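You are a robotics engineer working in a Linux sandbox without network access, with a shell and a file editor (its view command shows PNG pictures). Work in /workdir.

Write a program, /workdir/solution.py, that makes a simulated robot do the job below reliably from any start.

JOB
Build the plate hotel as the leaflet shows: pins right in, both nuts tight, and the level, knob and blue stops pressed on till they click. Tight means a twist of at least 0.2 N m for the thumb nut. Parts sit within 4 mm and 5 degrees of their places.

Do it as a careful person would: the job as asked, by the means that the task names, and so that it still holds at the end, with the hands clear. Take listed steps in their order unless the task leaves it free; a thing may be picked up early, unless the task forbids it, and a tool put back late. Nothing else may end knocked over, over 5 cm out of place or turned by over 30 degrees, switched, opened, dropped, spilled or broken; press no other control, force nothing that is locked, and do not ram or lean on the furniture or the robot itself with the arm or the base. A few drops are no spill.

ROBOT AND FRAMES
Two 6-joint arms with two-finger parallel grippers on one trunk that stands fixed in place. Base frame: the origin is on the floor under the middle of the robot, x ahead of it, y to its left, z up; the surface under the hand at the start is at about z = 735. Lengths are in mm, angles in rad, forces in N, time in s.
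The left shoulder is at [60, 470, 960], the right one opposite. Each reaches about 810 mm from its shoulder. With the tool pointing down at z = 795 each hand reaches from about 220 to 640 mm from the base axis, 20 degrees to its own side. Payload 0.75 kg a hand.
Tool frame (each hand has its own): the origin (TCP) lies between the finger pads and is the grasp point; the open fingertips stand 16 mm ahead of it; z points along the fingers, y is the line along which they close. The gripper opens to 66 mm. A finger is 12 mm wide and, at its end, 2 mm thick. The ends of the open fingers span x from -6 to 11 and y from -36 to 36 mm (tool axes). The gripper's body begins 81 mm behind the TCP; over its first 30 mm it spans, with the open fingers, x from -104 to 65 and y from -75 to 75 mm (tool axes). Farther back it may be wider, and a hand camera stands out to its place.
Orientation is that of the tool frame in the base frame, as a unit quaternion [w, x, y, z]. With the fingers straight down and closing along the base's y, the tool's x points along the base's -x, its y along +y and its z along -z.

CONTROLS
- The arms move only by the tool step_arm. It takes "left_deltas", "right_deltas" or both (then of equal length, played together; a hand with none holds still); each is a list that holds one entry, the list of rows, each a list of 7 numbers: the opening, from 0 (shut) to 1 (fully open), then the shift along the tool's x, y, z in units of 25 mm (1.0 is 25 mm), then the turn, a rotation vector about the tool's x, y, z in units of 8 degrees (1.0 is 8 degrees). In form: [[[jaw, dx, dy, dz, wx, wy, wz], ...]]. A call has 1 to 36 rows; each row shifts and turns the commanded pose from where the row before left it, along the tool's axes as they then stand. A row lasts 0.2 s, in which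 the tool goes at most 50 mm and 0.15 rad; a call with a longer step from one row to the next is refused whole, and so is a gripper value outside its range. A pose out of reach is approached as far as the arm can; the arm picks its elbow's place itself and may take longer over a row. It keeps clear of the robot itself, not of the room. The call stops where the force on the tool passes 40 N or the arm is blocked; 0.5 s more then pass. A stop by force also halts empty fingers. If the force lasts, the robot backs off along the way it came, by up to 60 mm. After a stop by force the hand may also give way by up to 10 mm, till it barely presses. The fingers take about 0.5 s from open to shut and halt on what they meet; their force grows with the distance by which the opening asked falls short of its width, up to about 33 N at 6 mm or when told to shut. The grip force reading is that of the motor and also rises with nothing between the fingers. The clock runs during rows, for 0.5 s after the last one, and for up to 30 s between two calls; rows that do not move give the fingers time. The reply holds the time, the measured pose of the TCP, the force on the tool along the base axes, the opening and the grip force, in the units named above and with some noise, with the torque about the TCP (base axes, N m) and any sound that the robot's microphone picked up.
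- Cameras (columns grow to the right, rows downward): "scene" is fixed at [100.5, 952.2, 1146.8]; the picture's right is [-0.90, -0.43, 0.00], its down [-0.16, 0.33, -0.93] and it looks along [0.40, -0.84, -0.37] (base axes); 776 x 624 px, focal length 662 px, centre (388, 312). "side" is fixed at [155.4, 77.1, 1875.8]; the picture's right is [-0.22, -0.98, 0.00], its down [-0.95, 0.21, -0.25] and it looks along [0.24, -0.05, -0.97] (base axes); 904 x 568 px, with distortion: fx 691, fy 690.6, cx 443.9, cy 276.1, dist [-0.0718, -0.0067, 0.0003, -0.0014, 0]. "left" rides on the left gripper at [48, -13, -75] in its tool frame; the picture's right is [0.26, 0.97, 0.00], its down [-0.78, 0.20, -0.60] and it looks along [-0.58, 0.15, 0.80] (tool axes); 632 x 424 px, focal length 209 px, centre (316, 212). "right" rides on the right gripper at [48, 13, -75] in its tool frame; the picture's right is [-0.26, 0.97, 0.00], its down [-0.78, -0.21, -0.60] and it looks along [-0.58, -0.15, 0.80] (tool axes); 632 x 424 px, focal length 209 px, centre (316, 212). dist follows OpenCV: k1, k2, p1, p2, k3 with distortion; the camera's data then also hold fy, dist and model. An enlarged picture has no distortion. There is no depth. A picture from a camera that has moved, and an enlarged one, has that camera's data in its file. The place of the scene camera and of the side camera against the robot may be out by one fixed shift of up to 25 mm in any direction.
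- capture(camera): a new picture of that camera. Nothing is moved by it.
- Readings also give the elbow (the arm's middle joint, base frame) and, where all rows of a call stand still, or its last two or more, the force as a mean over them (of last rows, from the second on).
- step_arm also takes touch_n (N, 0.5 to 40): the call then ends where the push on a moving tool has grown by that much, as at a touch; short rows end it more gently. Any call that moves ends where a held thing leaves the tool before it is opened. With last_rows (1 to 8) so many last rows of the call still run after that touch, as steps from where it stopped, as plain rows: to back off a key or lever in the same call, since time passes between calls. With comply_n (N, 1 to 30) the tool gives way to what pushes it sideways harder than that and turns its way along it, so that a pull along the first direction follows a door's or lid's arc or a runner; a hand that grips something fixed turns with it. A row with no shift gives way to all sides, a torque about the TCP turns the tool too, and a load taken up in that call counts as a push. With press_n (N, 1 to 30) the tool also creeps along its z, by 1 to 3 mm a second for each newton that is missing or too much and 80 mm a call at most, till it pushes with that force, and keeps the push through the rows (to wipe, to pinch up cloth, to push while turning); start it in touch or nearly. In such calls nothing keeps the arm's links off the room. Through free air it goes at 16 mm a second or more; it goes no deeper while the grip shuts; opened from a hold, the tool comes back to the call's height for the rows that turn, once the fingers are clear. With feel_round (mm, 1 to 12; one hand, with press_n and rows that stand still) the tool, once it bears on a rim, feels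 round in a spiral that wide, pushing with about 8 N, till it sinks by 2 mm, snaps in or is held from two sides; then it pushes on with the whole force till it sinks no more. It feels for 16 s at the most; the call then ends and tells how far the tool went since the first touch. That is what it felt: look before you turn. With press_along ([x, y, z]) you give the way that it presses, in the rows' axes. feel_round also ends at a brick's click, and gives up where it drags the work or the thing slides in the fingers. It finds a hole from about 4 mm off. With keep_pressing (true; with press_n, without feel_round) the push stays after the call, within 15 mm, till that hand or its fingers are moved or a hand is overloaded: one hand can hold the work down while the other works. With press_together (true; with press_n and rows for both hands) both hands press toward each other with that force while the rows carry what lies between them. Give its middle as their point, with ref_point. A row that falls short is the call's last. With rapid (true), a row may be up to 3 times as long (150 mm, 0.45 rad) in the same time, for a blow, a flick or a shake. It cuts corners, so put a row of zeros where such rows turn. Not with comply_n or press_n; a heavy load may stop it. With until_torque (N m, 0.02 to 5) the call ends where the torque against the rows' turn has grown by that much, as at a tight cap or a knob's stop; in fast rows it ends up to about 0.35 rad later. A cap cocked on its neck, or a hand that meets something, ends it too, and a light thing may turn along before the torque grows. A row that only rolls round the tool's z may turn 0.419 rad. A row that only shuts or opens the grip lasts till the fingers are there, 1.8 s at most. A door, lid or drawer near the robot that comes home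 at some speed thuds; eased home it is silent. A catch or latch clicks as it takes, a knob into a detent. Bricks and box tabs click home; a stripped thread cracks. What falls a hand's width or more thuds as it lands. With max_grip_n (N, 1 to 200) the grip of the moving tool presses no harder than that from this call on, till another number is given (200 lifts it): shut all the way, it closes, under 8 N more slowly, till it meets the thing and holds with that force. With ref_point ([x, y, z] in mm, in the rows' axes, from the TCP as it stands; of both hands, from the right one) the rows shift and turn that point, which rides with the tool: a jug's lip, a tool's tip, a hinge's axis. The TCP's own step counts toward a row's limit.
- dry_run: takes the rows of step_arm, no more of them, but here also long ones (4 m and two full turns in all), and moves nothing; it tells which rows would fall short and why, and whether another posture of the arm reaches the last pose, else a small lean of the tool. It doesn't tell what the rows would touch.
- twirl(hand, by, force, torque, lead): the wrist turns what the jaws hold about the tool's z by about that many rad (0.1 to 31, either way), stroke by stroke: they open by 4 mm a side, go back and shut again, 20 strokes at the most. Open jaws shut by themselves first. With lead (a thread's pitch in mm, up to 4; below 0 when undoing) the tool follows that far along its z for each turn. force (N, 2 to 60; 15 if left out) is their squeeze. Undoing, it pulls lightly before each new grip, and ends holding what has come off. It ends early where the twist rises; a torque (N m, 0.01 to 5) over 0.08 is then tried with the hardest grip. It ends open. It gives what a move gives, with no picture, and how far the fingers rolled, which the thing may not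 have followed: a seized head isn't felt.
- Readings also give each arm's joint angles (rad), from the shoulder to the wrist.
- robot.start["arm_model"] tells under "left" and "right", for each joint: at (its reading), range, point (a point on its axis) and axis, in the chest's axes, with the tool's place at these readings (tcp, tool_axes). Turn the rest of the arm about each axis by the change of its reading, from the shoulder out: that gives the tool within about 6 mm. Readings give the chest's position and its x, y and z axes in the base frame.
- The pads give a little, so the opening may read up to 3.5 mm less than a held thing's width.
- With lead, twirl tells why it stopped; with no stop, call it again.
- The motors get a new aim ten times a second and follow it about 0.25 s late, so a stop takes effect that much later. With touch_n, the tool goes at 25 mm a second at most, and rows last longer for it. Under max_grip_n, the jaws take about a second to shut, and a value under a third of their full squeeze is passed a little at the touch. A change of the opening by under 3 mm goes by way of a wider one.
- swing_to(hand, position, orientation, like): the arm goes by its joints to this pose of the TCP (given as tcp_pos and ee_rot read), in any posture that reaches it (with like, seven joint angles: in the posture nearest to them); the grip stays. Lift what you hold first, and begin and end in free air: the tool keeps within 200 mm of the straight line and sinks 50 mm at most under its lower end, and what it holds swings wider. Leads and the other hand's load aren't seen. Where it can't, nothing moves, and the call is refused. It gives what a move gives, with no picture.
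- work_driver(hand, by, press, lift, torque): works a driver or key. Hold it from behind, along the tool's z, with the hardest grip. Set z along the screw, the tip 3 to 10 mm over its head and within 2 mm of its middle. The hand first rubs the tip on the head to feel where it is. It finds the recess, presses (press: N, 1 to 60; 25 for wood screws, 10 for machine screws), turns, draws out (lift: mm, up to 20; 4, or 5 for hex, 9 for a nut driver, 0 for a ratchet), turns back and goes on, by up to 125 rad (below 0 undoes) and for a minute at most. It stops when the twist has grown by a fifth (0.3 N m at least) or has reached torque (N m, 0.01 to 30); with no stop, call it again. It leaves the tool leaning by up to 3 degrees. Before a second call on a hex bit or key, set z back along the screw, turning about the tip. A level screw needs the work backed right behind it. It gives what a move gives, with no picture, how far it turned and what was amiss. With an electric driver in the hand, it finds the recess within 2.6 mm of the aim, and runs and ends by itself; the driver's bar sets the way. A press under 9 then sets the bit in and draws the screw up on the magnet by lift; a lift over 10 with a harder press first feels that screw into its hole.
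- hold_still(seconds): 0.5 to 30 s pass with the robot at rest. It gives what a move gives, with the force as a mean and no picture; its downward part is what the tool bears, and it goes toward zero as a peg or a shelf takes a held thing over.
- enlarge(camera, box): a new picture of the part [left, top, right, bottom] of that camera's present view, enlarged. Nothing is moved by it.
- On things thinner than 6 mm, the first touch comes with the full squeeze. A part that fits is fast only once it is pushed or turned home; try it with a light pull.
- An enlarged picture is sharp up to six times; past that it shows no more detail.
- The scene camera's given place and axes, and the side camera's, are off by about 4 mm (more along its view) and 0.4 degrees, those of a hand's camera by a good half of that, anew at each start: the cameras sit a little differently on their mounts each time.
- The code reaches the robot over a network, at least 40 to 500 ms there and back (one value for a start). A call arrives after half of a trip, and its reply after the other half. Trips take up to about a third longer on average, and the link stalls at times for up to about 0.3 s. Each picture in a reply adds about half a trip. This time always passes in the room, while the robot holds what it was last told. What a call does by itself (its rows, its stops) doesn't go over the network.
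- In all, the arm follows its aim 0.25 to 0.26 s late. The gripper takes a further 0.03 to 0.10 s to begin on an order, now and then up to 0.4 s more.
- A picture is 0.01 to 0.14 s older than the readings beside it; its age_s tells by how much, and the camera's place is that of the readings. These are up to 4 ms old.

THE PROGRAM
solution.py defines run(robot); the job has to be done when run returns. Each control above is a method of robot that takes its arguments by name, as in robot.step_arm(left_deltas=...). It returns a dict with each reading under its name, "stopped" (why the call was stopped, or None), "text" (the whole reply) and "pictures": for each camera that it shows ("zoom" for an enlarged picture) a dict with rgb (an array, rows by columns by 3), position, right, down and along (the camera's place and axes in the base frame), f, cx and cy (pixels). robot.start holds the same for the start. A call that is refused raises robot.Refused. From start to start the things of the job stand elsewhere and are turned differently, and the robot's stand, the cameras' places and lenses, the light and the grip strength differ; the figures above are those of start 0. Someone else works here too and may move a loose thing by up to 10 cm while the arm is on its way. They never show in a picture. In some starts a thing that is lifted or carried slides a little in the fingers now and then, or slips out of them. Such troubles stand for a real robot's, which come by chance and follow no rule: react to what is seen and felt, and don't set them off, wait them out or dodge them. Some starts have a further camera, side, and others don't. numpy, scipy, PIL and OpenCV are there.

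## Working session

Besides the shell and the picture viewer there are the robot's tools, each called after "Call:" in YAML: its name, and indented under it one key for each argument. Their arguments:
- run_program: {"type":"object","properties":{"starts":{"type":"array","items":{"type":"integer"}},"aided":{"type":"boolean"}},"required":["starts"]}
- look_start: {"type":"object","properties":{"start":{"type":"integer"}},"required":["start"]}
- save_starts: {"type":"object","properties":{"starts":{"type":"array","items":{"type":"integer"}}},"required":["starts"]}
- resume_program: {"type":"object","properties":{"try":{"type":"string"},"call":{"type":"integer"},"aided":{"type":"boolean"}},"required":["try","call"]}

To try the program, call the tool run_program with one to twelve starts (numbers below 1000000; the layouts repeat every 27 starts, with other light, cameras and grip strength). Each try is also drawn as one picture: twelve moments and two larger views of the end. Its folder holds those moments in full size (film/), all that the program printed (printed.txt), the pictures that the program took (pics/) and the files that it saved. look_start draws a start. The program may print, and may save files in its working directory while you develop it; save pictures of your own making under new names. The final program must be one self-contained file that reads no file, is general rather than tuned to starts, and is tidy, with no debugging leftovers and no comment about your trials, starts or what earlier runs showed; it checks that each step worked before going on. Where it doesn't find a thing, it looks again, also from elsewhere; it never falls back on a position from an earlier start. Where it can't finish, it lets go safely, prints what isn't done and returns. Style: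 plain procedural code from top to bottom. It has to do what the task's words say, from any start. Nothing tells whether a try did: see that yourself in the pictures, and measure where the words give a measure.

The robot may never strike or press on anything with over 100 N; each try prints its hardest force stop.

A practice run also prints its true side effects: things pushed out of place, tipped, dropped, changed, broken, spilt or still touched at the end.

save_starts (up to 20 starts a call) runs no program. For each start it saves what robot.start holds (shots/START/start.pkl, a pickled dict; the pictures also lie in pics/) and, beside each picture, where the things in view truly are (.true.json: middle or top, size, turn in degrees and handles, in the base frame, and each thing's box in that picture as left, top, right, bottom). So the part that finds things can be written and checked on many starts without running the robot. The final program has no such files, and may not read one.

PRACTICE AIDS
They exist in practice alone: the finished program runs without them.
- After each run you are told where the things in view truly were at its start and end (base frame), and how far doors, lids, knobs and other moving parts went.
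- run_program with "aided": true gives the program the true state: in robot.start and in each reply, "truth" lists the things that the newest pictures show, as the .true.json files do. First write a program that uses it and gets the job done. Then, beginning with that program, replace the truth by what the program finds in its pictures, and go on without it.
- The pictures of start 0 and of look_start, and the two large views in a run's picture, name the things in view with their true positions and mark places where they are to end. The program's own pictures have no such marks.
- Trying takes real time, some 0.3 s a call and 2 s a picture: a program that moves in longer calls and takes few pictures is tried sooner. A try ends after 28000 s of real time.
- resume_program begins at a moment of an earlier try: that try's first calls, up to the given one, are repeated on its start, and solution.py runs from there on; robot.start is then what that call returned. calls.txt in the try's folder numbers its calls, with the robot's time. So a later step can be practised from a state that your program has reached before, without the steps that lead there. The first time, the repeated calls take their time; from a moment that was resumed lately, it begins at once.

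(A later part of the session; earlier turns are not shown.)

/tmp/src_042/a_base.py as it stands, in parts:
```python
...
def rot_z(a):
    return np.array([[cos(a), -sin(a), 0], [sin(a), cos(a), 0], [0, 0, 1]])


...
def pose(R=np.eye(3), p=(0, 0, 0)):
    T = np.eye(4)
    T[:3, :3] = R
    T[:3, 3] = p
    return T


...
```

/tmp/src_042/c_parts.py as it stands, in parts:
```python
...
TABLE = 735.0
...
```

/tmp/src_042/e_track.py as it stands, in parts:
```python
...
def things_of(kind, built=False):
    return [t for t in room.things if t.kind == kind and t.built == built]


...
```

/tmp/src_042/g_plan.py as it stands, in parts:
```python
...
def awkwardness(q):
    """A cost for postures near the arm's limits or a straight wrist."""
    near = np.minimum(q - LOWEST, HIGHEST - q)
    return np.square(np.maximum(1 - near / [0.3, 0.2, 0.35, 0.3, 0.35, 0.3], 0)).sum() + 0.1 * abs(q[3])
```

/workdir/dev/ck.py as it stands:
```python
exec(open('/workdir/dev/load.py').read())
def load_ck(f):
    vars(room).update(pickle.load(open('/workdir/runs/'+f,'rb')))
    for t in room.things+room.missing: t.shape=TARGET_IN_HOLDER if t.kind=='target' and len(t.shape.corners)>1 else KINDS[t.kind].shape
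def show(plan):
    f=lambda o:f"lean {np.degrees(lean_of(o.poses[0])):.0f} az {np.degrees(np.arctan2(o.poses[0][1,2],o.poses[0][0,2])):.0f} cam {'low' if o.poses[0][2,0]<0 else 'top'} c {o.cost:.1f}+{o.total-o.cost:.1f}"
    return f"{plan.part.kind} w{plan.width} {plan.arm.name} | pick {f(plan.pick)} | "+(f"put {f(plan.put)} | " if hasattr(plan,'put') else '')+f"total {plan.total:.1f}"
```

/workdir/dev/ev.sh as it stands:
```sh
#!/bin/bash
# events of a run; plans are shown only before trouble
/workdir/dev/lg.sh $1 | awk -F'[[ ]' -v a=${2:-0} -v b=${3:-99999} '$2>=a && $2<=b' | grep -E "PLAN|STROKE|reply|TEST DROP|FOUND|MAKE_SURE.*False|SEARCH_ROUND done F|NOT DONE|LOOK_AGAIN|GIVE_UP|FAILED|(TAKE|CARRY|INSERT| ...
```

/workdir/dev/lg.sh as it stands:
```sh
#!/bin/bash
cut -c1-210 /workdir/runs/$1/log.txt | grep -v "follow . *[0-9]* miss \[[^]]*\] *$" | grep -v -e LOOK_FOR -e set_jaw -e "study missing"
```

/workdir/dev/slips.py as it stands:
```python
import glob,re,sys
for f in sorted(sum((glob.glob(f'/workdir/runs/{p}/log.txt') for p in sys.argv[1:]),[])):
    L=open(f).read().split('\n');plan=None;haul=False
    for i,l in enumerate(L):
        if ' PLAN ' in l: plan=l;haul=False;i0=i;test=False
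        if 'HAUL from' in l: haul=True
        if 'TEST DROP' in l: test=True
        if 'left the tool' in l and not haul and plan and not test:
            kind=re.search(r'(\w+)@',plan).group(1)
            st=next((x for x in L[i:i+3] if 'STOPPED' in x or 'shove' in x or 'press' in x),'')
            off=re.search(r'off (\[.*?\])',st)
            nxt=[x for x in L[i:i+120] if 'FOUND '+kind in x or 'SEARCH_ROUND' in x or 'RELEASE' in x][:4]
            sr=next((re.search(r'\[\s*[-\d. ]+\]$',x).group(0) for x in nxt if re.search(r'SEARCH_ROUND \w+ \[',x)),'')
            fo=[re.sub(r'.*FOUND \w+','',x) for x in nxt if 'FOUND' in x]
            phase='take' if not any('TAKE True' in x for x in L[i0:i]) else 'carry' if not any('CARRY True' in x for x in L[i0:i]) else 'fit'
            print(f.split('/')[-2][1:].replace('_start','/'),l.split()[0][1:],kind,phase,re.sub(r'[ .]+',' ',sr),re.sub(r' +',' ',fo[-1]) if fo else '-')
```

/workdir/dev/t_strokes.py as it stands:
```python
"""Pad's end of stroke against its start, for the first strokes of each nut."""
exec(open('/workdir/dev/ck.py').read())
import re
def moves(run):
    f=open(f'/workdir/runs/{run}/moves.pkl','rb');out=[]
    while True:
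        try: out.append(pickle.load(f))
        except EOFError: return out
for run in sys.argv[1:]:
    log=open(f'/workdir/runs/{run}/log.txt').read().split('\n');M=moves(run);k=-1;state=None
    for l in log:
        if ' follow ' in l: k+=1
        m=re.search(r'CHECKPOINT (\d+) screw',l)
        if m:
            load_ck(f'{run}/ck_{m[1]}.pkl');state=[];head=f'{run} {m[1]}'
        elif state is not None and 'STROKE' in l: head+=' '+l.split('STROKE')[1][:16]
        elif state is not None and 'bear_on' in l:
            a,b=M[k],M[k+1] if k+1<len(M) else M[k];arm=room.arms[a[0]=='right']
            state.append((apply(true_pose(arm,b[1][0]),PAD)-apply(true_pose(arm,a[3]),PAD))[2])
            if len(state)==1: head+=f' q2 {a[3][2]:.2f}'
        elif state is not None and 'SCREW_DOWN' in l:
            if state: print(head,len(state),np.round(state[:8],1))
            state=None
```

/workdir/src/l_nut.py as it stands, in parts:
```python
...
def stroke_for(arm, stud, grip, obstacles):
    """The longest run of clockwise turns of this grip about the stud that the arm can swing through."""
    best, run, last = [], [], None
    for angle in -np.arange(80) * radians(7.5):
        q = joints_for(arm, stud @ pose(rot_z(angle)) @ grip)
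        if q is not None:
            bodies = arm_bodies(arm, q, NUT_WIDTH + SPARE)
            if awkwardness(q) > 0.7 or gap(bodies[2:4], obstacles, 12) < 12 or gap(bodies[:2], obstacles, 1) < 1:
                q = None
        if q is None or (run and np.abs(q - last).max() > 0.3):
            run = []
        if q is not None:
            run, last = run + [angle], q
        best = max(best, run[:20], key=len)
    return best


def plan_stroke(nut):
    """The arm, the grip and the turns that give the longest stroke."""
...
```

```bash
cd /workdir; for s in 110 111 112 113 114 115 116 117; do echo == $s; bash dev/ev.sh 045_start$s | grep -v "^  ok\|CHECKPOINT\|PLAN target" | cut -c1-130; done; python dev/stat.py upright,pin,bar,nut,knob,stop,post,level,target,nest '045_*'; python dev/t_strokes.py $(cd runs; ls -d 045_*)
```

```text
== 110
699 PLAN nest@[450 -394] right -> [390 -142 799] t 0.7
     723 PUSH_HOME False
== 111
== 112
205 PLAN bar@[266 -45] right -> [525 -32 934] t 2.5
     213 FOUND bar [288 -139 746] up [-0 0 1] yaw 110
     213 LOOK_AGAIN None
     213 TAKE False
213 PLAN bar@[288 -139] right -> [525 -32 934] t 3.7
     238 PUSH_HOME False
== 113
899 PLAN level@[536 418] left -> [389 102 748] t 1.5
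     908 FOUND level [546 477 744] up [-0 0 1] yaw -7
     908 LOOK_AGAIN None
     908 TAKE False
== 114
231 PLAN bar@[498 396] left -> [478 15 934] t 1.9
     260 PUSH_HOME False
311 STROKE left 20 22.500000000000004
     396 glide FAILED
606 PLAN nest@[302 -228] right -> [385 -45 799] t 2.2
     624 FOUND nest [394 -232 756] up [0 0 1] yaw -88
     627 FOUND nest [395 -232 757] up [0 -0 1] yaw -88
     627 LOOK_AGAIN None
     627 TAKE False
== 115
== 116
650 PLAN nest@[322 252] left -> [439 30 799] t 1.1
     678 PUSH_HOME False
== 117
[(('bar', False), 3), (('bar', True), 5), (('knob', False), 2), (('knob', True), 6), (('level', True), 8), (('nest', False), 9), (('nest', True), 23), (('nut', False), 4), (('nut', True), 12), (('pin', False), 2), (('pin', True), 14), (('post', False), 1), (('post', True), 7), (('stop', False), 2), (('stop', True), 30), (('target', False), 1), (('target', True), 7), (('upright', True), 16)]
start110  254 bar z934 r lean 15 az 88 top t1.7 pushes 3 True first -0.5 -0.2 21.1
start112  213 bar z934 r lean 30 az 89 top t3.7 pushes 4 True first -1. 1. 16.7
start114  231 bar z934 l lean 30 az -90 top t1.9 pushes 4 True first -0.3 -0.7 16.3
start113  532 knob z945 l lean 45 az -45 low t0.5 pushes 3 True first 0.6 1.4 10.9
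start116  521 knob z945 l lean 45 az -46 low t0.6 pushes 5 True first -0.7 -1.2 10.6
start110  637 nest z799 l lean 30 az -0 top t0.8 pushes 3 True first 0.4 0.5 19.4
start114  627 nest z799 r lean 23 az -0 top t1.1 pushes 3 True first -4.3 -0.8 20.2
start117  584 nest z799 l lean 30 az -0 top t0.8 pushes 3 True first 0.5 0.7 19.9
start110  699 nest z799 r lean 30 az -1 top t0.7 pushes 4 True first 0.6 0.8 16.3
start111  641 nest z799 l lean 30 az -5 top t0.7 pushes 4 True first 1.2 0.3 20.8
start116  650 nest z799 l lean 23 az 0 top t1.1 pushes 4 True first 0.7 -1. 15.2
start112  733 nest z869 r lean 23 az -1 top t1.1 pushes 3 True first -1.2 -0. 17.5
start112  772 nest z868 l lean 23 az 0 top t1.6 pushes 3 True first -0.8 0.2 17.9
start116  809 nest z868 l lean 23 az 0 top t0.6 pushes 3 True first 2.7 -1.5 19.5
start110  291 nut z951 r lean 22 az 44 low t0.9 pushes 3 True first -1.8 2.8 6.2
start111  379 nut z951 l lean 37 az -46 low t1.4 pushes 3 True first 1.7 1.4 7.2
start117  357 nut z951 l lean 30 az -45 low t1.4 pushes 3 True first -0.1 1.3 4.2
start112  372 nut z951 l lean 30 az -45 low t1.2 pushes 4 True first 1.8 -0.8 6.3
start110  191 pin z769 l lean 38 az -1 top t3.0 pushes 3 True first 5.2 -28.7 1.
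start113  112 pin z769 l lean 38 az -0 top t1.6 pushes 3 True first 4.9 -29.1 -1.5
start110  961 post z747 r lean 45 az 89 low t1.6 pushes 4 True first -0.9 2.1 13.8
start112  844 stop z895 r lean 23 az 56 low t1.2 pushes 3 True first -1.3 0.5 6.7
start116  852 stop z895 l lean 2 az -35 low t0.8 pushes 3 True first 0.3 -0.3 7.8
start116  999 target z793 r lean 7 az 90 low t0.1 pushes 3 True first 2.1 -3.8 12.6
045_start110 329  right 20 0.0 q2 0.84 19 [ 0.1 -0.2 -0.6 -0.4 -0.7  0.1 -0.9  0.6]
045_start110 478  right 17 37.5 q2 0.77 20 [-4.4 -2.1 -2.2 -4.7 -2.1 -1.   0.2 -0.9]
045_start111 290  right 19 37.5 q2 0.73 18 [-5.6 -3.2 -0.7 -1.3 -1.7 -2.2  0.2 -1.5]
045_start111 420  left 12 37.5 q2 0.53 17 [-1.7  0.5 -2.5 -6.9 -5.  -3.7 -1.8 -2. ]
045_start111 512  left 11 45.0 q2 0.77 12 [-0.3  1.   0.   0.3 -0.6  0.5 -0.2 -2.3]
045_start112 284  right 19 37.5 q2 0.67 18 [-4.5 -2.8 -2.7 -3.2 -4.7 -3.9 -0.9 -0. ]
045_start112 428  left 13 37.5 q2 0.72 26 [-3.  -1.5 -4.3 -4.8 -3.7 -1.6 -5.1 -0.7]
045_start113 287  right 19 37.5 q2 0.71 19 [-1.2 -4.6 -3.2 -5.  -4.7 -1.6 -1.7 -5. ]
045_start113 410  left 13 37.5 q2 0.74 26 [ 0.3 -0.1 -0.1 -0.4 -0.2 -3.3 -0.  -0.1]
045_start114 311  left 20 22.5000 q2 0.60 17 [-0.8 -5.3 -4.6 -4.9 -5.7 -0.2 -0.  -1.5]
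045_start114 428  right 19 37.5 q2 0.68 18 [-3.5 -3.  -0.1 -0.   0.  -0.2  0.2 -0.1]
045_start115 269  left 13 37.5 q2 0.71 26 [ 0.3 -0.5 -0.5 -0.2 -3.1 -4.8 -3.2  0.2]
045_start115 425  right 18 37.5 q2 0.60 19 [ 0.2 -2.1 -2.9 -2.9 -5.6 -5.  -5.3 -0.8]
045_start116 273  right 19 37.5 q2 0.66 18 [-6.2 -2.8 -2.5 -6.3 -2.9 -0.6  0.8  0.1]
045_start116 396  left 13 37.5 q2 0.69 26 [ 0.3 -0.7 -0.1 -0.1 -0.2 -0.2 -7.  -0.3]
045_start117 265  right 18 37.5 q2 0.59 19 [-3.  -2.4 -3.1 -5.  -2.7 -3.4 -1.  -1. ]
045_start117 398  left 13 37.5 q2 0.68 26 [ 0.3 -0.4 -0.3 -0.3 -0.3 -0.3 -0.3 -0.5]
```

```bash
cd /workdir; awk -F'[][ ]' '$2>=420 && $2<=516' runs/045_start111/log.txt | grep -v "set_jaw None w \(39\|40\)\|see upright\|see nut True" | cut -c1-130 | head -110
```

```text
[420 659]   RELEASE None
[420 659]  IS_DONE False
[420 659]  IS_DONE True
[420 659]   CHECKPOINT 420 screw
[420 659]   STROKE left 12 37.5
[421 663]    follow l  10 miss [-0.3  1.6  2.8] 
[423 663]    see bar True moved [ 2.6 -1.2  1.8] 0.2 n 130 0.96/136/13 0.96/135/6 0.95/135/1
[423 663]   HEIGHT_OF_NUT 6.572779641246797
[424 664]    follow l  3 miss [ 0.5 -1.3 -0.7] 
[426 664]    see bar True moved [ 0.5 -0.4  0.6] 0.1 n 138 0.96/143/3 0.96/142/2 0.96/143/0
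[426 664]   HEIGHT_OF_NUT 6.5411334933565115
[427 666]   set_jaw None w 24.2 
[428 669]   bear_on True w 24.5 
[430 674]   follow l  14 miss [-0.4  0.8 -1.3] 
[431 675]   set_jaw None w 24.7 
[432 678]   bear_on True w 24.7 
[434 683]   follow l  14 miss [-0.  -0.4  0.7] 
[435 684]   set_jaw None w 24.5 
[436 687]   bear_on True w 24.5 
[438 692]   follow l  14 miss [-0.2 -1.5  1.3] 
[439 692]   set_jaw None w 24.3 
[440 696]   bear_on True w 24.3 
[442 700]   follow l  14 miss [ 0.9  1.4 -1.1] 
[443 701]   set_jaw None w 24.1 
[444 705]   bear_on True w 24.0 
[446 709]   follow l  14 miss [-0.7 -0.7  1.9] 
[448 709]    see bar True moved [ 2.8 -0.3  0.8] 0.4 n 138 0.93/136/13 0.95/136/4 0.73/104/5
[448 709]   HEIGHT_OF_NUT 5.466399023024962
[449 711]    follow l  1 miss [ 0.4 -0.2  0.6] 
[450 712]   set_jaw None w 24.8 
[451 715]   bear_on True w 24.8 
[453 720]   follow l  14 miss [-0.7  1.5 -2. ] 
[454 721]   set_jaw None w 24.7 
[455 724]   bear_on True w 24.6 
[457 728]   follow l  14 miss [-0.9 -1.1  1. ] 
[458 730]   set_jaw None w 24.1 
[459 733]   bear_on True w 24.1 
[461 737]   follow l  14 miss [ 0.1 -0.5 -1.4] 
[462 738]   set_jaw None w 24.6 
[463 742]   bear_on True w 24.6 
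[465 746]   follow l  14 miss [-0.1  1.1 -0.9] 
[466 747]   set_jaw None w 24.7 
[467 750]   bear_on True w 24.7 
[469 755]   follow l  14 miss [ 0.1 -1.7  4.6] 
[471 755]    see bar True moved [2.9 0.1 0.6] 0.7 n 136 0.94/134/23 0.96/136/4 0.64/90/11
[471 755]   HEIGHT_OF_NUT 4.376876029331612
[472 757]    follow l  1 miss [-1.5  1.9 -3.7] 
[473 758]    follow l  1 miss [0.3 0.5 0.4] 
[474 758]   set_jaw None w 24.5 
[475 762]   bear_on True w 24.5 
[477 766]   follow l  14 miss [-0.6 -0.6  0.3] 
[478 767]   set_jaw None w 24.1 
[479 771]   bear_on True w 24.1 
[481 775]   follow l  14 miss [0.5 0.3 0.4] 
[482 776]   set_jaw None w 24.7 
[483 780]   bear_on True w 24.7 
[485 784]   follow l  14 miss [ 0.9 -0.1  0.2] 
[486 785]   set_jaw None w 24.9 
[487 788]   bear_on True w 24.8 
[489 793]   follow l  14 miss [-0.5 -0.4 -0.2] 
[490 794]   set_jaw None w 24.4 
[491 797]   bear_on True w 24.3 
[493 802]   follow l  14 miss [-0.2 -0.3  0.3] 
[495 802]    see bar True moved [3.7 0.2 0.7] 1.9 n 130 0.93/130/43 0.92/128/7 0.94/128/1
[495 802]   HEIGHT_OF_NUT 3.3098628071562075
[496 803]    follow l  1 miss [-1.5  1.   0.2] 
[497 804]   set_jaw None w 24.5 
[498 807]   bear_on True w 24.8 
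[500 812]   follow l  14 miss [-0.8 -4.2 -2. ] 
[501 813]    follow l  1 miss [1.8 2.1 0.3] 
[502 814]    follow l  1 miss [-0.1  0.7  0.6] 
[503 814]   set_jaw None w 21.8 
[504 818]   bear_on True w 21.7 
[506 823]   follow l  14 miss [-0.2  0.3  1.8] 
[507 824]   set_jaw None w 0.1 
[509 826]   set_jaw None w 37.7 
[510 828]    follow l  7 miss [ 1.2 -1.1 -1.5] 
[512 828]  SCREW_DOWN None
[512 828]  IS_DONE False
[512 828]  IS_DONE True
[512 828]   CHECKPOINT 512 screw
[512 828]   STROKE left 11 45.0
[513 830]    follow l  6 miss [-0.8 -1.   1.3] 
[515 830]    see bar True moved [ 4.3 -0.1  0. ] 2.1 n 114 0.93/111/20 0.92/111/9 0.92/111/1
[515 830]   HEIGHT_OF_NUT 3.0265891621200467
[516 832]    follow l  3 miss [-1.1  1.2 -1.6] 
```

```bash
cd /workdir; python dev/slips.py '04[045]*' | cut -c1-200 | tail -30; cat > /tmp/a.py <<'E'
exec(open('/workdir/dev/ck.py').read())
load_ck('045_start111/ck_420.pkl')
foot=things_of('foot')[0];nuts=things_of('nut',True)
src=open('/workdir/src/l_nut.py').read()
for th in (0.7,0.55,0.45):
    exec(src.replace('awkwardness(q) > 0.7',f'awkwardness(q) > {th}'))
    out=[]
    for x,y in (405,20),(405,-80),(455,-30),(475,-30),(475,45),(475,-105):
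        foot.local=pose(rot_z(-pi/2),(x,y,TABLE));out.append(((x,y),[len(plan_stroke(n).turns) for n in nuts]))
    print(th,out)
E
python /tmp/a.py
```

```text
40/101 441 bar carry [ 553 -327 822 ]  [ 532. -354. 741.] up [ 0.1 -0. 1. ] yaw -44
40/81 60 upright take [ 478 -227 790 ]  [ 476. -229. 747.] up [-0. -0. 1.] yaw -179
40/81 105 bar take [256 61 790 ]  [257. 65. 745.] up [-0. -0. 1.] yaw 67
44/107 584 nest take [ 311 -418 801 ]  [ 311. -419. 755.] up [ 0. -0. 1.] yaw 151
44/107 709 nest take [302 435 799 ]  [301. 435. 756.] up [-0. -0. 1.] yaw 159
44/107 1014 post take [ 652 -226 806 ]  [ 643. -253. 755.] up [1. 0. 0.3] yaw 73
0.7 [((405, 20), [20, 20]), ((405, -80), [18, 20]), ((455, -30), [13, 20]), ((475, -30), [11, 18]), ((475, 45), [17, 11]), ((475, -105), [14, 20])]
0.55 [((405, 20), [20, 20]), ((405, -80), [18, 20]), ((455, -30), [13, 20]), ((475, -30), [11, 18]), ((475, 45), [17, 11]), ((475, -105), [14, 20])]
0.45 [((405, 20), [20, 20]), ((405, -80), [18, 20]), ((455, -30), [13, 20]), ((475, -30), [10, 17]), ((475, 45), [17, 11]), ((475, -105), [14, 20])]
```

```bash
cd /workdir; ls; wc -l src/*; cat src/l_nut.py
```

```text
data
dev
pics
runs
shots
solution.py
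src
start0
v
    88 src/a_base.py
   144 src/b_shape.py
   142 src/c_parts.py
   163 src/d_fit.py
   111 src/e_track.py
   202 src/f_arm.py
   183 src/g_plan.py
   147 src/h_look.py
   267 src/i_find.py
   264 src/j_grip.py
   436 src/k_work.py
    82 src/l_nut.py
   149 src/m_site.py
    96 src/z_run.py
  2474 total
# ---------------------------------------------------------------- screwing a nut down
# The hand cannot reach the studs from straight above. It leans, and swings round the stud in strokes.

NUT_DOWN, NUT_WIDTH, PITCH, TIGHT = 195.2, 26, 1.0, 0.27


def stroke_for(arm, stud, grip, obstacles):
    """The longest run of clockwise turns of this grip about the stud that the arm can swing through."""
    best, run, last = [], [], None
    for angle in -np.arange(80) * radians(7.5):
        q = joints_for(arm, stud @ pose(rot_z(angle)) @ grip)
        if q is not None:
            bodies = arm_bodies(arm, q, NUT_WIDTH + SPARE)
            if awkwardness(q) > 0.7 or gap(bodies[2:4], obstacles, 12) < 12 or gap(bodies[:2], obstacles, 1) < 1:
                q = None
        if q is None or (run and np.abs(q - last).max() > 0.3):
            run = []
        if q is not None:
            run, last = run + [angle], q
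        best = max(best, run[:20], key=len)
    return best


def plan_stroke(nut):
    """The arm, the grip and the turns that give the longest stroke."""
    stud = place(nut.parent) @ shift(0, 0, NUT_DOWN)
    obstacles = all_but([nut])
    return max((Record(arm=arm, grip=grip, turns=stroke_for(arm, stud, grip, obstacles))
                for arm in room.arms for grip, _ in grips_of("nut") if lean_of(grip) < radians(48)),
               key=lambda stroke: len(stroke.turns) - lean_of(stroke.grip))


def swing(stroke, nut, turns, lower=0):
    """The joint angles for these turns of the grip about the stud; the last step is slowed."""
    stud = place(nut.parent) @ shift(0, 0, nut.local[2, 3] - lower)
    turns = [*turns[:-1], *np.interp([0.55, 0.85, 1], [0, 1], turns[-2:])]
    path = [joints_for(stroke.arm, stud @ pose(rot_z(angle)) @ stroke.grip) for angle in turns]
    return [q for q in path if q is not None] or [stroke.arm.q]


def height_of_nut(arm, nut):
    """Looks at the nut. Returns how far it stands above the tie bar, or None if it is not on the stud."""
    pictures = look_over(arm, [centre_of(nut)], 35)
    loosen(nut, np.diag([0, 0, 0.4, 0, 0, 0]))
    seen = [follow_up(arm, pictures, thing) for thing in (things_of("bar", True)[0], nut.parent, nut)]
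    return nut.local[2, 3] - NUT_DOWN if seen[2] else None


def screw_down(nut):
    """Turns the nut till it sits on the bar and twice in a row resists with the tight torque.

    Till its thread has well caught, the nut is borne down on so that it cannot ride off the stud.
    """
    stroke = plan_stroke(nut)
    arm, turns, stalls, height = stroke.arm, stroke.turns, 0, None
    park(other_arm(arm))
    arm.jaw = NUT_WIDTH + SPARE
    if len(turns) < 5 or not (travel(arm, swing(stroke, nut, turns[1::-1], -22)[-1])):
        return False
    height_of_nut(arm, nut)
    glide(arm, true_pose(arm, swing(stroke, nut, turns[1::-1])[-1]))
    for count in range(int(16 * pi / PITCH / (turns[0] - turns[-1])) + 15):
        if count % 5 == 0 or stalls or height is None:
            height = height_of_nut(arm, nut)
        steer(arm, true_pose(arm, swing(stroke, nut, turns[1::-1])[-1]), PAD, 2.5, 2)
        set_jaw(arm, 0)
        before, gripped = place(arm.tool), holds(arm, NUT_WIDTH)
        steps = np.arange(turns[0], turns[-1], -0.04)[1:25] if stalls else turns[1:]
        lower = 5 if nut.local[2, 3] > NUT_DOWN + 4.5 else 1.5
        free = not gripped or bear_on(arm, swing(stroke, nut, steps, lower), until_torque=TIGHT)
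        turned = norm(turn_vector(inv(before) @ place(arm.tool)))
        nut.local[2, 3] = max(NUT_DOWN, nut.local[2, 3] - PITCH * turned / (2 * pi))
        stalls = 0 if free else stalls + 1
        set_jaw(arm, NUT_WIDTH + SPARE)
        if not gripped or (stalls > 1 and height is not None and height < 1.8) or stalls > 5:
            break
        back = [angle for angle in turns[::-1] if turns[0] - angle < turned - 0.05]
        follow(arm, swing(stroke, nut, [turns[0] - turned] + back + turns[:1] * (not back)))
    let_go(arm, NUT_WIDTH + SPARE)
    nut.fast = gripped and 1 < stalls <= 5
    if not (gripped or look_at(arm, nut)):
        look_again(arm, nut)
```

```bash
cd /workdir; cp -r src /tmp/src_045; sed -i 's/awkwardness(q) > 0.7 or/awkwardness(q) > 0.45 or/; s/if count % 5 == 0 or stalls/if count % 3 == 0 or stalls/' src/l_nut.py; grep -n "awkwardness\|count %" src/l_nut.py; cat src/a_base.py src/b_shape.py src/c_parts.py
```

```text
14:            if awkwardness(q) > 0.45 or gap(bodies[2:4], obstacles, 12) < 12 or gap(bodies[:2], obstacles, 1) < 1:
63:        if count % 3 == 0 or stalls or height is None:
"""Builds the plate hotel.

The hand cameras fit edge models of the parts to their pictures. Every grip and
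every fit is planned against a model of the room, steered by those pictures and
checked before the next one begins. Lengths are in mm, angles in rad.
"""
import functools
import itertools
from types import SimpleNamespace as Record

import cv2
import numpy as np
from numpy import cos, pi, radians, sin
from numpy.linalg import inv, norm
from scipy.spatial import ConvexHull
from scipy.spatial.transform import Rotation

cv2.setNumThreads(1)
EX, EY, EZ = np.eye(3)


# ---------------------------------------------------------------- poses

def rot_x(a):
    return np.array([[1, 0, 0], [0, cos(a), -sin(a)], [0, sin(a), cos(a)]])


def rot_y(a):
    return np.array([[cos(a), 0, sin(a)], [0, 1, 0], [-sin(a), 0, cos(a)]])


def rot_z(a):
    return np.array([[cos(a), -sin(a), 0], [sin(a), cos(a), 0], [0, 0, 1]])


def turn(vector):
    return cv2.Rodrigues(np.array(vector, float))[0]


def turn_vector(R):
    return Rotation.from_matrix(R[:3, :3]).as_rotvec()


def pose(R=np.eye(3), p=(0, 0, 0)):
    T = np.eye(4)
    T[:3, :3] = R
    T[:3, 3] = p
    return T


def shift(x, y=None, z=None):
    return pose(p=x if y is None else (x, y, z))


def twist_pose(d):
    return pose(turn(d[3:]), d[:3])


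def screw_pose(d):
    """The pose that a steady motion by the twist d ends in."""
    return np.linalg.matrix_power(twist_pose(d / 64), 64)


def twist_of(T):
    return np.r_[T[:3, 3], turn_vector(T)]


def apply(T, points):
    return np.asarray(points, float) @ T[:3, :3].T + T[:3, 3]


def blend(A, B, t):
    return pose(A[:3, :3] @ turn(t * turn_vector(A[:3, :3].T @ B[:3, :3])),
                A[:3, 3] + t * (B[:3, 3] - A[:3, 3]))


def unit(v):
    return v / np.maximum(norm(v, axis=-1, keepdims=True), 1e-12)


def ramp(value, lo, hi):
    return np.clip((value - lo) / (hi - lo), 0, 1).astype(np.float32)


def yaw_of(T):
    return np.arctan2(T[1, 0], T[0, 0])


# ---------------------------------------------------------------- shapes
# A shape is a set of convex solids. Its edge samples are rows of
# [point, tangent, normal of one face, normal of the other, solid, smooth].

def axis_frame(axis):
    """Maps (u, v, along) to x, y, z for a solid drawn out along x, y or z."""
    return {"x": np.array([EY, EZ, EX]), "y": np.array([EX, EZ, EY]), "z": np.eye(3)}[axis]


def hull(corners, step=2.5):
    """The convex solid with these corners."""
    corners = np.array(corners, float)
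    skin = ConvexHull(corners)
    planes, rows = skin.equations * [1, 1, 1, -1], []
    for i, k in itertools.product(range(len(planes)), range(3)):
        j = skin.neighbors[i, k]
        n1, n2 = planes[i, :3], planes[j, :3]
        if i < j and n1 @ n2 < 0.9999:
            a, b = corners[np.delete(skin.simplices[i], k)]
            count = int(round(norm(b - a) / step - 0.3))
            rows += [np.r_[a + (b - a) * (m + 0.5) / count, unit(b - a), n1, n2, 0, n1 @ n2 > 0.9]
                     for m in range(count)]
    return Record(planes=np.unique(planes.round(5), axis=0), samples=np.array(rows).reshape(-1, 14),
                  cones=[], corners=corners)


def prism(axis, outline, lo, hi, step=2.5):
    """A convex outline drawn out from lo to hi along the axis."""
    return hull(np.array([(*p, h) for p in outline for h in (lo, hi)]) @ axis_frame(axis), step)


def box(x0, x1, y0, y1, z0, z1, step=2.5):
    x0, x1, y0, y1 = min(x0, x1), max(x0, x1), min(y0, y1), max(y0, y1)
    return prism("z", [(x0, y0), (x1, y0), (x1, y1), (x0, y1)], z0, z1, step)


def circle_samples(F, centre, r, h, n1, n2, smooth, step=1.5):
    a = np.linspace(0, 2 * pi, max(12, int(2 * pi * r / step)), endpoint=False)
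    out = np.c_[cos(a), sin(a), 0 * a]
    return np.c_[(out * r + [*centre, h]) @ F, np.c_[-sin(a), cos(a), 0 * a] @ F,
                 (out * n1[0] + EZ * n1[1]) @ F, (out * n2[0] + EZ * n2[1]) @ F,
                 0 * a, smooth + 0 * a]


def lathe(axis, centre, profile):
    """A convex round solid; the profile lists (radius, height) from bottom to top."""
    F, P = axis_frame(axis), np.array(profile, float)
    side = np.diff(P, axis=0)
    normals = np.vstack([[0, -1], unit(np.c_[side[:, 1], -side[:, 0]]), [0, 1]])
    samples = [circle_samples(F, centre, *P[i], normals[i], normals[i + 1],
                              normals[i] @ normals[i + 1] > 0.6) for i in range(len(P))]
    a = np.arange(8) * pi / 4
    ring = np.c_[cos(a), sin(a)] * P[:, 0].max() + centre
    solid = prism(axis, ring, P[0, 1], P[-1, 1], step=1e3)
    solid.samples = np.vstack(samples)
    solid.cones = [(F, np.array([*centre, 0.0]), P[i], P[i + 1], normals[i + 1])
                   for i in range(len(side)) if norm(side[i]) > 2]
    return solid


def rounded(r, lo, hi, below, above):
    """The profile of a cylinder whose rims are rounded by these radii."""
    arc = radians([15, 45, 75])
    bottom = [(r - below * (1 - sin(a)), lo + below * (1 - cos(a))) for a in [0, *arc[1:2], pi / 2]]
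    top = [(r - above * (1 - cos(a)), hi - above * (1 - sin(a))) for a in [0, *arc[1:2], pi / 2]]
    return (bottom if below else [(r, lo)]) + (top if above else [(r, hi)])


def hole(axis, centre, r, h, facing):
    """The rim of a hole in a face that looks along (+1) or against (-1) the axis."""
    samples = circle_samples(axis_frame(axis), centre, r, h, (0, facing), (0, facing), 0)
    return Record(planes=None, samples=samples, cones=[])


def print_on(solid):
    """The rims of the solid's faces across y, as mere lines on the faces of another."""
    S = solid.samples[np.abs(solid.samples[:, 4]) < 0.5]
    S[:, 6:12] = np.sign(S[:, 1:2]) * np.tile(EY, 2)
    return Record(planes=None, samples=S, cones=[])


def make_shape(items):
    solids = [s for s in items if s.planes is not None]
    samples, cones = [], []
    for i, item in enumerate(solids + [s for s in items if s.planes is None]):
        samples.append(item.samples + np.eye(14)[12] * i)
        cones += [(i, *c) for c in item.cones]
    shape = Record(planes=np.vstack([s.planes for s in solids]), cones=cones,
                   first=np.cumsum([0] + [len(s.planes) for s in solids[:-1]]),
                   corners=[s.corners for s in solids])
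    shape.lo, shape.hi = np.vstack(shape.corners).min(0), np.vstack(shape.corners).max(0)
    S = np.vstack(samples)
    point, n1, n2 = S[:, :3], S[:, 6:9], S[:, 9:12]
    past1, past2 = [depth_outside(shape, point + 0.4 * (a - b)) < 0 for a, b in ((n1, n2), (n2, n1))]
    outside = depth_outside(shape, point + 0.4 * (n1 + n2)) > 0
    seam = ((n1 * n2).sum(1) < 0.6) & outside & (past1 != past2)
    shape.all_samples = S
    shape.kept = (outside | (past1 != past2)) & ~seam
    shape.samples = S[shape.kept]
    return shape


def middle_of(shape):
    return (shape.lo + shape.hi) / 2


def depth_outside(shape, points):
    """About how far the points lie outside the shape (negative inside)."""
    height = points @ shape.planes[:, :3].T - shape.planes[:, 3]
    return np.maximum.reduceat(height, shape.first, axis=1).min(1)


def sight_blocked(shape, eye, points, grow=-0.2):
    """For each point and solid, whether the solid stands between the eye and the point."""
    N = shape.planes[:, :3].astype(np.float32)
    room = (shape.planes[:, 3] + grow - N @ eye).astype(np.float32)
    rate = (points - eye).astype(np.float32) @ N.T
    t = room / np.where(np.abs(rate) < 1e-6, 1e-6, rate)
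    enter = np.maximum.reduceat(np.where(rate <= -1e-6, t, 0), shape.first, axis=1)
    leave = np.minimum.reduceat(np.where(rate > -1e-6, t, 1), shape.first, axis=1)
    return enter < np.minimum(leave, 1)


def facing_edges(shape, eye):
    """The edge samples that face the eye (shape frame); the last column marks outlines."""
    S = shape.samples
    view = unit(eye - S[:, :3])
    f1, f2 = (S[:, 6:9] * view).sum(1), (S[:, 9:12] * view).sum(1)
    outline = np.minimum(f1, f2) < 0
    keep = (np.maximum(f1, f2) > 0.02) & (outline | (S[:, 13] == 0))
    rows = [np.c_[S[:, :13], outline][keep]]
    for i, F, centre, a, b, n in shape.cones:
        e = F @ eye - centre
        c = (n @ a - n[1] * e[2]) / max(n[0] * np.hypot(e[0], e[1]), 1e-9)
        if abs(c) < 1:
            count = int(norm(b - a) / 1.5)
            along = a + (b - a) * (np.arange(count)[:, None] + 0.5) / count
            for angle in np.arctan2(e[1], e[0]) + np.arccos(c) * np.array([1, -1]):
                B = np.array([[cos(angle), sin(angle), 0], EZ])
                rest = np.r_[unit(b - a) @ B @ F, n @ B @ F, n @ B @ F, i, 1]
                rows.append(np.c_[(along @ B + centre) @ F, np.tile(rest, (count, 1))])
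    return np.vstack(rows)


# ---------------------------------------------------------------- the kit and the robot's body

TABLE = 735.0
BOTH = (-1, 1)
PAD = np.array([2.8, 0, 11.0])


def peg(centre, r, lo, hi, axis="z"):
    return lathe(axis, centre, [(r, lo), (r, hi - 1.8), (r - 1, hi)])


def foot_solids():
    solids = [box(-165, 165, -100, 100, 0, 14, 4), lathe("z", (-135.3, -59.8), [(16.7, 14), (16.7, 20)]),
              hole("z", (-135.3, -59.8), 13.4, 20, 1)]
    end_wall = (31.3, 14), (31.3, 54), (27.2, 54), (25.5, 51), (25.5, 14)
    long_wall = (14, 14), (14, 54), (9.3, 54), (7.6, 51), (7.6, 14)
    for x, s in itertools.product((-60, 60), BOTH):
        solids += [prism("y", [(x + s * a, z) for a, z in end_wall], 61.8, 89.8),
                   prism("x", [(75.8 + s * a, z) for a, z in long_wall], x - 25.5, x + 25.5),
                   hole("y", (x, 34), 3.5, 75.8 + s * 14, s)]
    for s in BOTH:
        solids.append(box(138 + s * 18, 138 + s * 15.4, -74.8, -44.8, 14, 30))
        solids += [box(138 + s * 15.4, 138 + s * 2.9, -59.8 + t * 15, -59.8 + t * 12.4, 14, 30) for t in BOTH]
    return solids


def upright_solids():
    solids = [box(-25, 25, -6.9, 6.9, 0, 75.7), box(-9, 9, -6.9, 6.9, 115.8, 146.2),
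              box(-9, 9, -6.9, 6.9, 172.3, 185.2), peg((0, 0), 2.9, 185.2, 208)]
    for s in BOTH:
        solids += [box(s * 9, s * 25, -6.9, 6.9, 75.7, 185.2), hole("y", (0, 20), 3.4, s * 6.9, s)]
    for top in (71.7, 142):
        solids.append(box(-19.7, 19.7, -16.4, -13.6, top - 20.3, top))
        solids += [box(s * 16.7, s * 19.7, -13.6, -6.9, top - 20.3, top) for s in BOTH]
    return solids


def nest_solids():
    solids = [box(-15, 15, -85.5, 85.5, 21.8, 29.8), box(-24, 24, -85.5, -81.7, 0, 21.8),
              box(-15, 15, 80.3, 85.5, 0, 21.8), peg((0, -74.6), 2.9, 29.8, 40)]
    for s, (outer, inner) in itertools.product(BOTH, ((-63.2, -44), (73.6, 54.4))):
        solids += [box(s * 15, s * 47, outer, inner, 24.7, 29.4), box(s * 44.6, s * 47, outer, inner, 29.4, 37.1),
                   box(s * 28, s * 44.6, outer, outer - 2.4 * np.sign(outer), 29.4, 37.1)]
    return solids


def bar_solids():
    return [box(-85, 85, -13, 13, 0, 10), peg((0, 0), 4, 10, 22)] + [hole("z", (x, 0), 4, 10, 1) for x in (-60, 60)]


def pin_solids():
    a = np.arange(6) * pi / 3
    return [prism("y", np.c_[cos(a), sin(a)] * 9.2, -30, 0, 1.5), peg((0, 0), 2.9, 0, 29, "y")]


def post_solids():
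    wall = (6.4, 43.7), (6.4, 58), (4.1, 58), (2.5, 56.4), (2.5, 43.7)
    return ([box(-15, 15, -12, 12, 0, 40, 1.5), box(-26.6, 26.6, -6.4, 6.4, 40, 43.7, 1.5)]
            + [prism("x", [(s * a, z) for a, z in wall], -26.6, 26.6, 1.5) for s in BOTH]
            + [box(s * 25.2, s * 26.6, -2.5, 2.5, 43.7, 58, 1.5) for s in BOTH])


def finger_shape(s):
    """One finger, in the tool frame, with the gripper shut. Only its tip and its long edges show well in pictures."""
    def section(z, back, front, outer):
        return [(x, s * y, z) for x in (back, front) for y in (0.095 * (16 - z), outer)]
    knee = section(-39.5, -21.2, 19.2, 25.5)
    base = section(-47, -25, 26.5, 27) + section(-53, -26, 26, 27) + section(-59, -21.5, 21.4, 27)
    shape = make_shape([hull(section(15.7, -1.7, 7.8, 2.0) + knee, 1.0), hull(knee + base, 3.0),
                        box(-18.9, 18.9, s * 7.7, s * 26.1, -78, -59, 1.0)])
    shape.samples = shape.samples[(shape.samples[:, 2] > -30) | (np.abs(shape.samples[:, 5]) > 0.5)]
    return shape


def hand_solids():
    bracket = (-116, -106), (-104, -84), (-60, -100), (-36, -108), (-36, -130), (-72, -132)
    return [box(-31, 31, -76, 76, -95, -74), box(-36, 25, -25, 25, -135, -95), box(30, 68, -27, 27, -90, -64),
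            prism("y", bracket, -26, 26), lathe("z", (0, 0), [(40, -235), (40, -130)])]


def laid_down(shape, R):
    """The pose in which the shape, turned by R, touches the table."""
    return pose(R, -np.r_[R[:2] @ middle_of(shape), (shape.samples[:, :3] @ R[2]).min()])


def make_kind(solids, rest=np.eye(4), symmetry=1, axis=EZ, tilts=(-60, 60), falls=(), **grips):
    """rest is the pose on the table, and falls are the turns by which the part may lie otherwise.

    A grip is (point, closing line, width). The fine ones fit the part; the rough ones move it
    on the table, and the spare ones do so when it has fallen.
    tilts bound the tool's lean at the seat, positive with the camera on top.
    """
    shape = make_shape(solids)
    return Record(shape=shape, rest=rest, falls=[laid_down(shape, R) for R in falls], grips=grips, tilts=radians(tilts),
                  turns=[pose(turn(axis * 2 * pi * k / symmetry)) for k in range(symmetry)])


def round_kind(solids, height, width, tilts=(-55, 55), length=18, side=90):
    return make_kind(solids, symmetry=24, tilts=tilts, falls=[rot_y(-radians(side)), rot_y(pi)],
                     fine=[((0, 0, height), EY, width)],
                     spare=[((0, 0, length - 7.5), EY, width), ((0, 0, length / 2), EZ, length)])


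HOLDER = [box(-30, 30, -14.2, 14.2, -6, -0.6, 1.5), box(-26.8, 26.8, -6.3, 6.3, -0.6, 11.5, 1.5)]
TARGET_IN_HOLDER = make_shape(HOLDER + [box(-23, 23, -2, 2, 11.5, 60, 1.5)])
FINGERS = {s: finger_shape(s) for s in BOTH}
HAND = make_shape(hand_solids())
LIMB = make_shape([lathe("z", (0, 0), [(44, -30), (44, 310)])])
KINDS = {
    "foot": make_kind(foot_solids(), fine=[((x, 75.8, 42), EY, 28) for x in (-60, 60)]
                      + [((138, -59.8, 23), EY, 30), ((138, -59.8, 23), EX, 36)]
                      + [((-135.3, -59.8, 20.5), rot_z(k * pi / 4) @ EX, 33.4) for k in range(4)]),
    "upright": make_kind(upright_solids(), pose(rot_x(-pi / 2), (0, -92.6, 6.9)),
                         fine=[((0, -2, 100), EX, 50)], tilts=(45, 100)),
    "pin": make_kind(pin_solids(), shift(0, 15, 8), 6, EY, (0, 50),
                     fine=[((0, -18, 1), EX, 18.4)], spare=[((0, -0.5, 0), EY, 59), ((0, 15, 0), EX, 5.8)]),
    "bar": make_kind(bar_solids(), symmetry=2, falls=[rot_x(pi / 2), rot_x(radians(127))],
                     fine=[((x, 0, 8), EY, 26) for x in (-22, 22)], rough=[((0, 0, 17.5), EX, 8)],
                     spare=[((0, 0, 17.5), EX, 8), ((22, 0, 5), EZ, 10)]),
    "nut": round_kind([lathe("z", (0, 0), [(7.8, 0), (7.8, 6.8)]), lathe("z", (0, 0), [(13, 6.8), (13, 17), (12, 18)]),
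                       hole("z", (0, 0), 3.1, 18, 1), hole("z", (0, 0), 3.1, 0, -1)], 13, 26, (-48, 0)),
    "knob": round_kind([lathe("z", (0, 0), [(10.9, 0), (10.9, 12.8)]), hole("z", (0, 0), 4.2, 0, -1),
                        lathe("z", (0, 0), [(10.9, 12.8)] + rounded(16, 17.1, 29, 0, 3.5))], 22, 32, (-55, 0), 29, 82),
    "nest": make_kind(nest_solids(), fine=[((0, y, 26), EX, 30) for y in (30, 10)], tilts=(19, 42),
                      rough=[((s * 33, y, 27), EY, 19.2) for s in BOTH for y in (-53.6, 64)]),
    "stop": round_kind([lathe("z", (0, 0), rounded(9, 0, 18, 1, 1.7)), hole("z", (0, 0), 3.3, 0, -1)], 11.5, 18),
    "post": make_kind(post_solids(), symmetry=2,
                      fine=[((0, 0, 34), EY, 24), ((0, 0, 49), EY, 12.8)],
                      rough=[((0, 0, 50), EX, 53.2)], spare=[((0, 0, 22), EX, 30), ((0, 0, 26), EY, 24)],
                      falls=[rot_y(radians(-73)), rot_x(pi / 2), rot_y(pi)]),
    "level": round_kind([lathe("z", (0, 0), rounded(13, 0, 18, 1.8, 1))]
                        + [hole("z", (0, 0), r, 18, 1) for r in (2.7, 11.1)], 16, 26),
    "holder": make_kind(HOLDER),
    "target": make_kind([box(-23, 23, -2, 2, 0, 60, 1.5), print_on(box(-17, 17, -2, 2, 21.2, 55.2, 1.5))],
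                        shift(0, 0, 6), 2, falls=[rot_x(pi / 2)], fine=[((0, 0, 46), EY, 4)], spare=[((0, 0, 40), EX, 46)]),
    "leaflet": make_kind([box(-209, 209, 0, 3, 0, 304, 5)], pose(rot_x(radians(-29.5)), (0, 0, 2))),
    "unseen": make_kind([box(170, 900, -800, 800, TABLE, TABLE + 90, 1e3),
                         prism("y", [(620, TABLE), (750, TABLE + 320), (950, TABLE + 320), (950, TABLE)], -800, 800, 1e3)]),
    "leeway": make_kind([box(-265, 265, -200, 200, 0, 14, 1e3)]),
    "stand": make_kind([box(-300, 170, -690, 690, TABLE - 60, TABLE + 100, 1e3)]
                       + [lathe("z", (60, s * 470), [(95, TABLE + 100), (95, TABLE + 260)]) for s in BOTH]),
}
```

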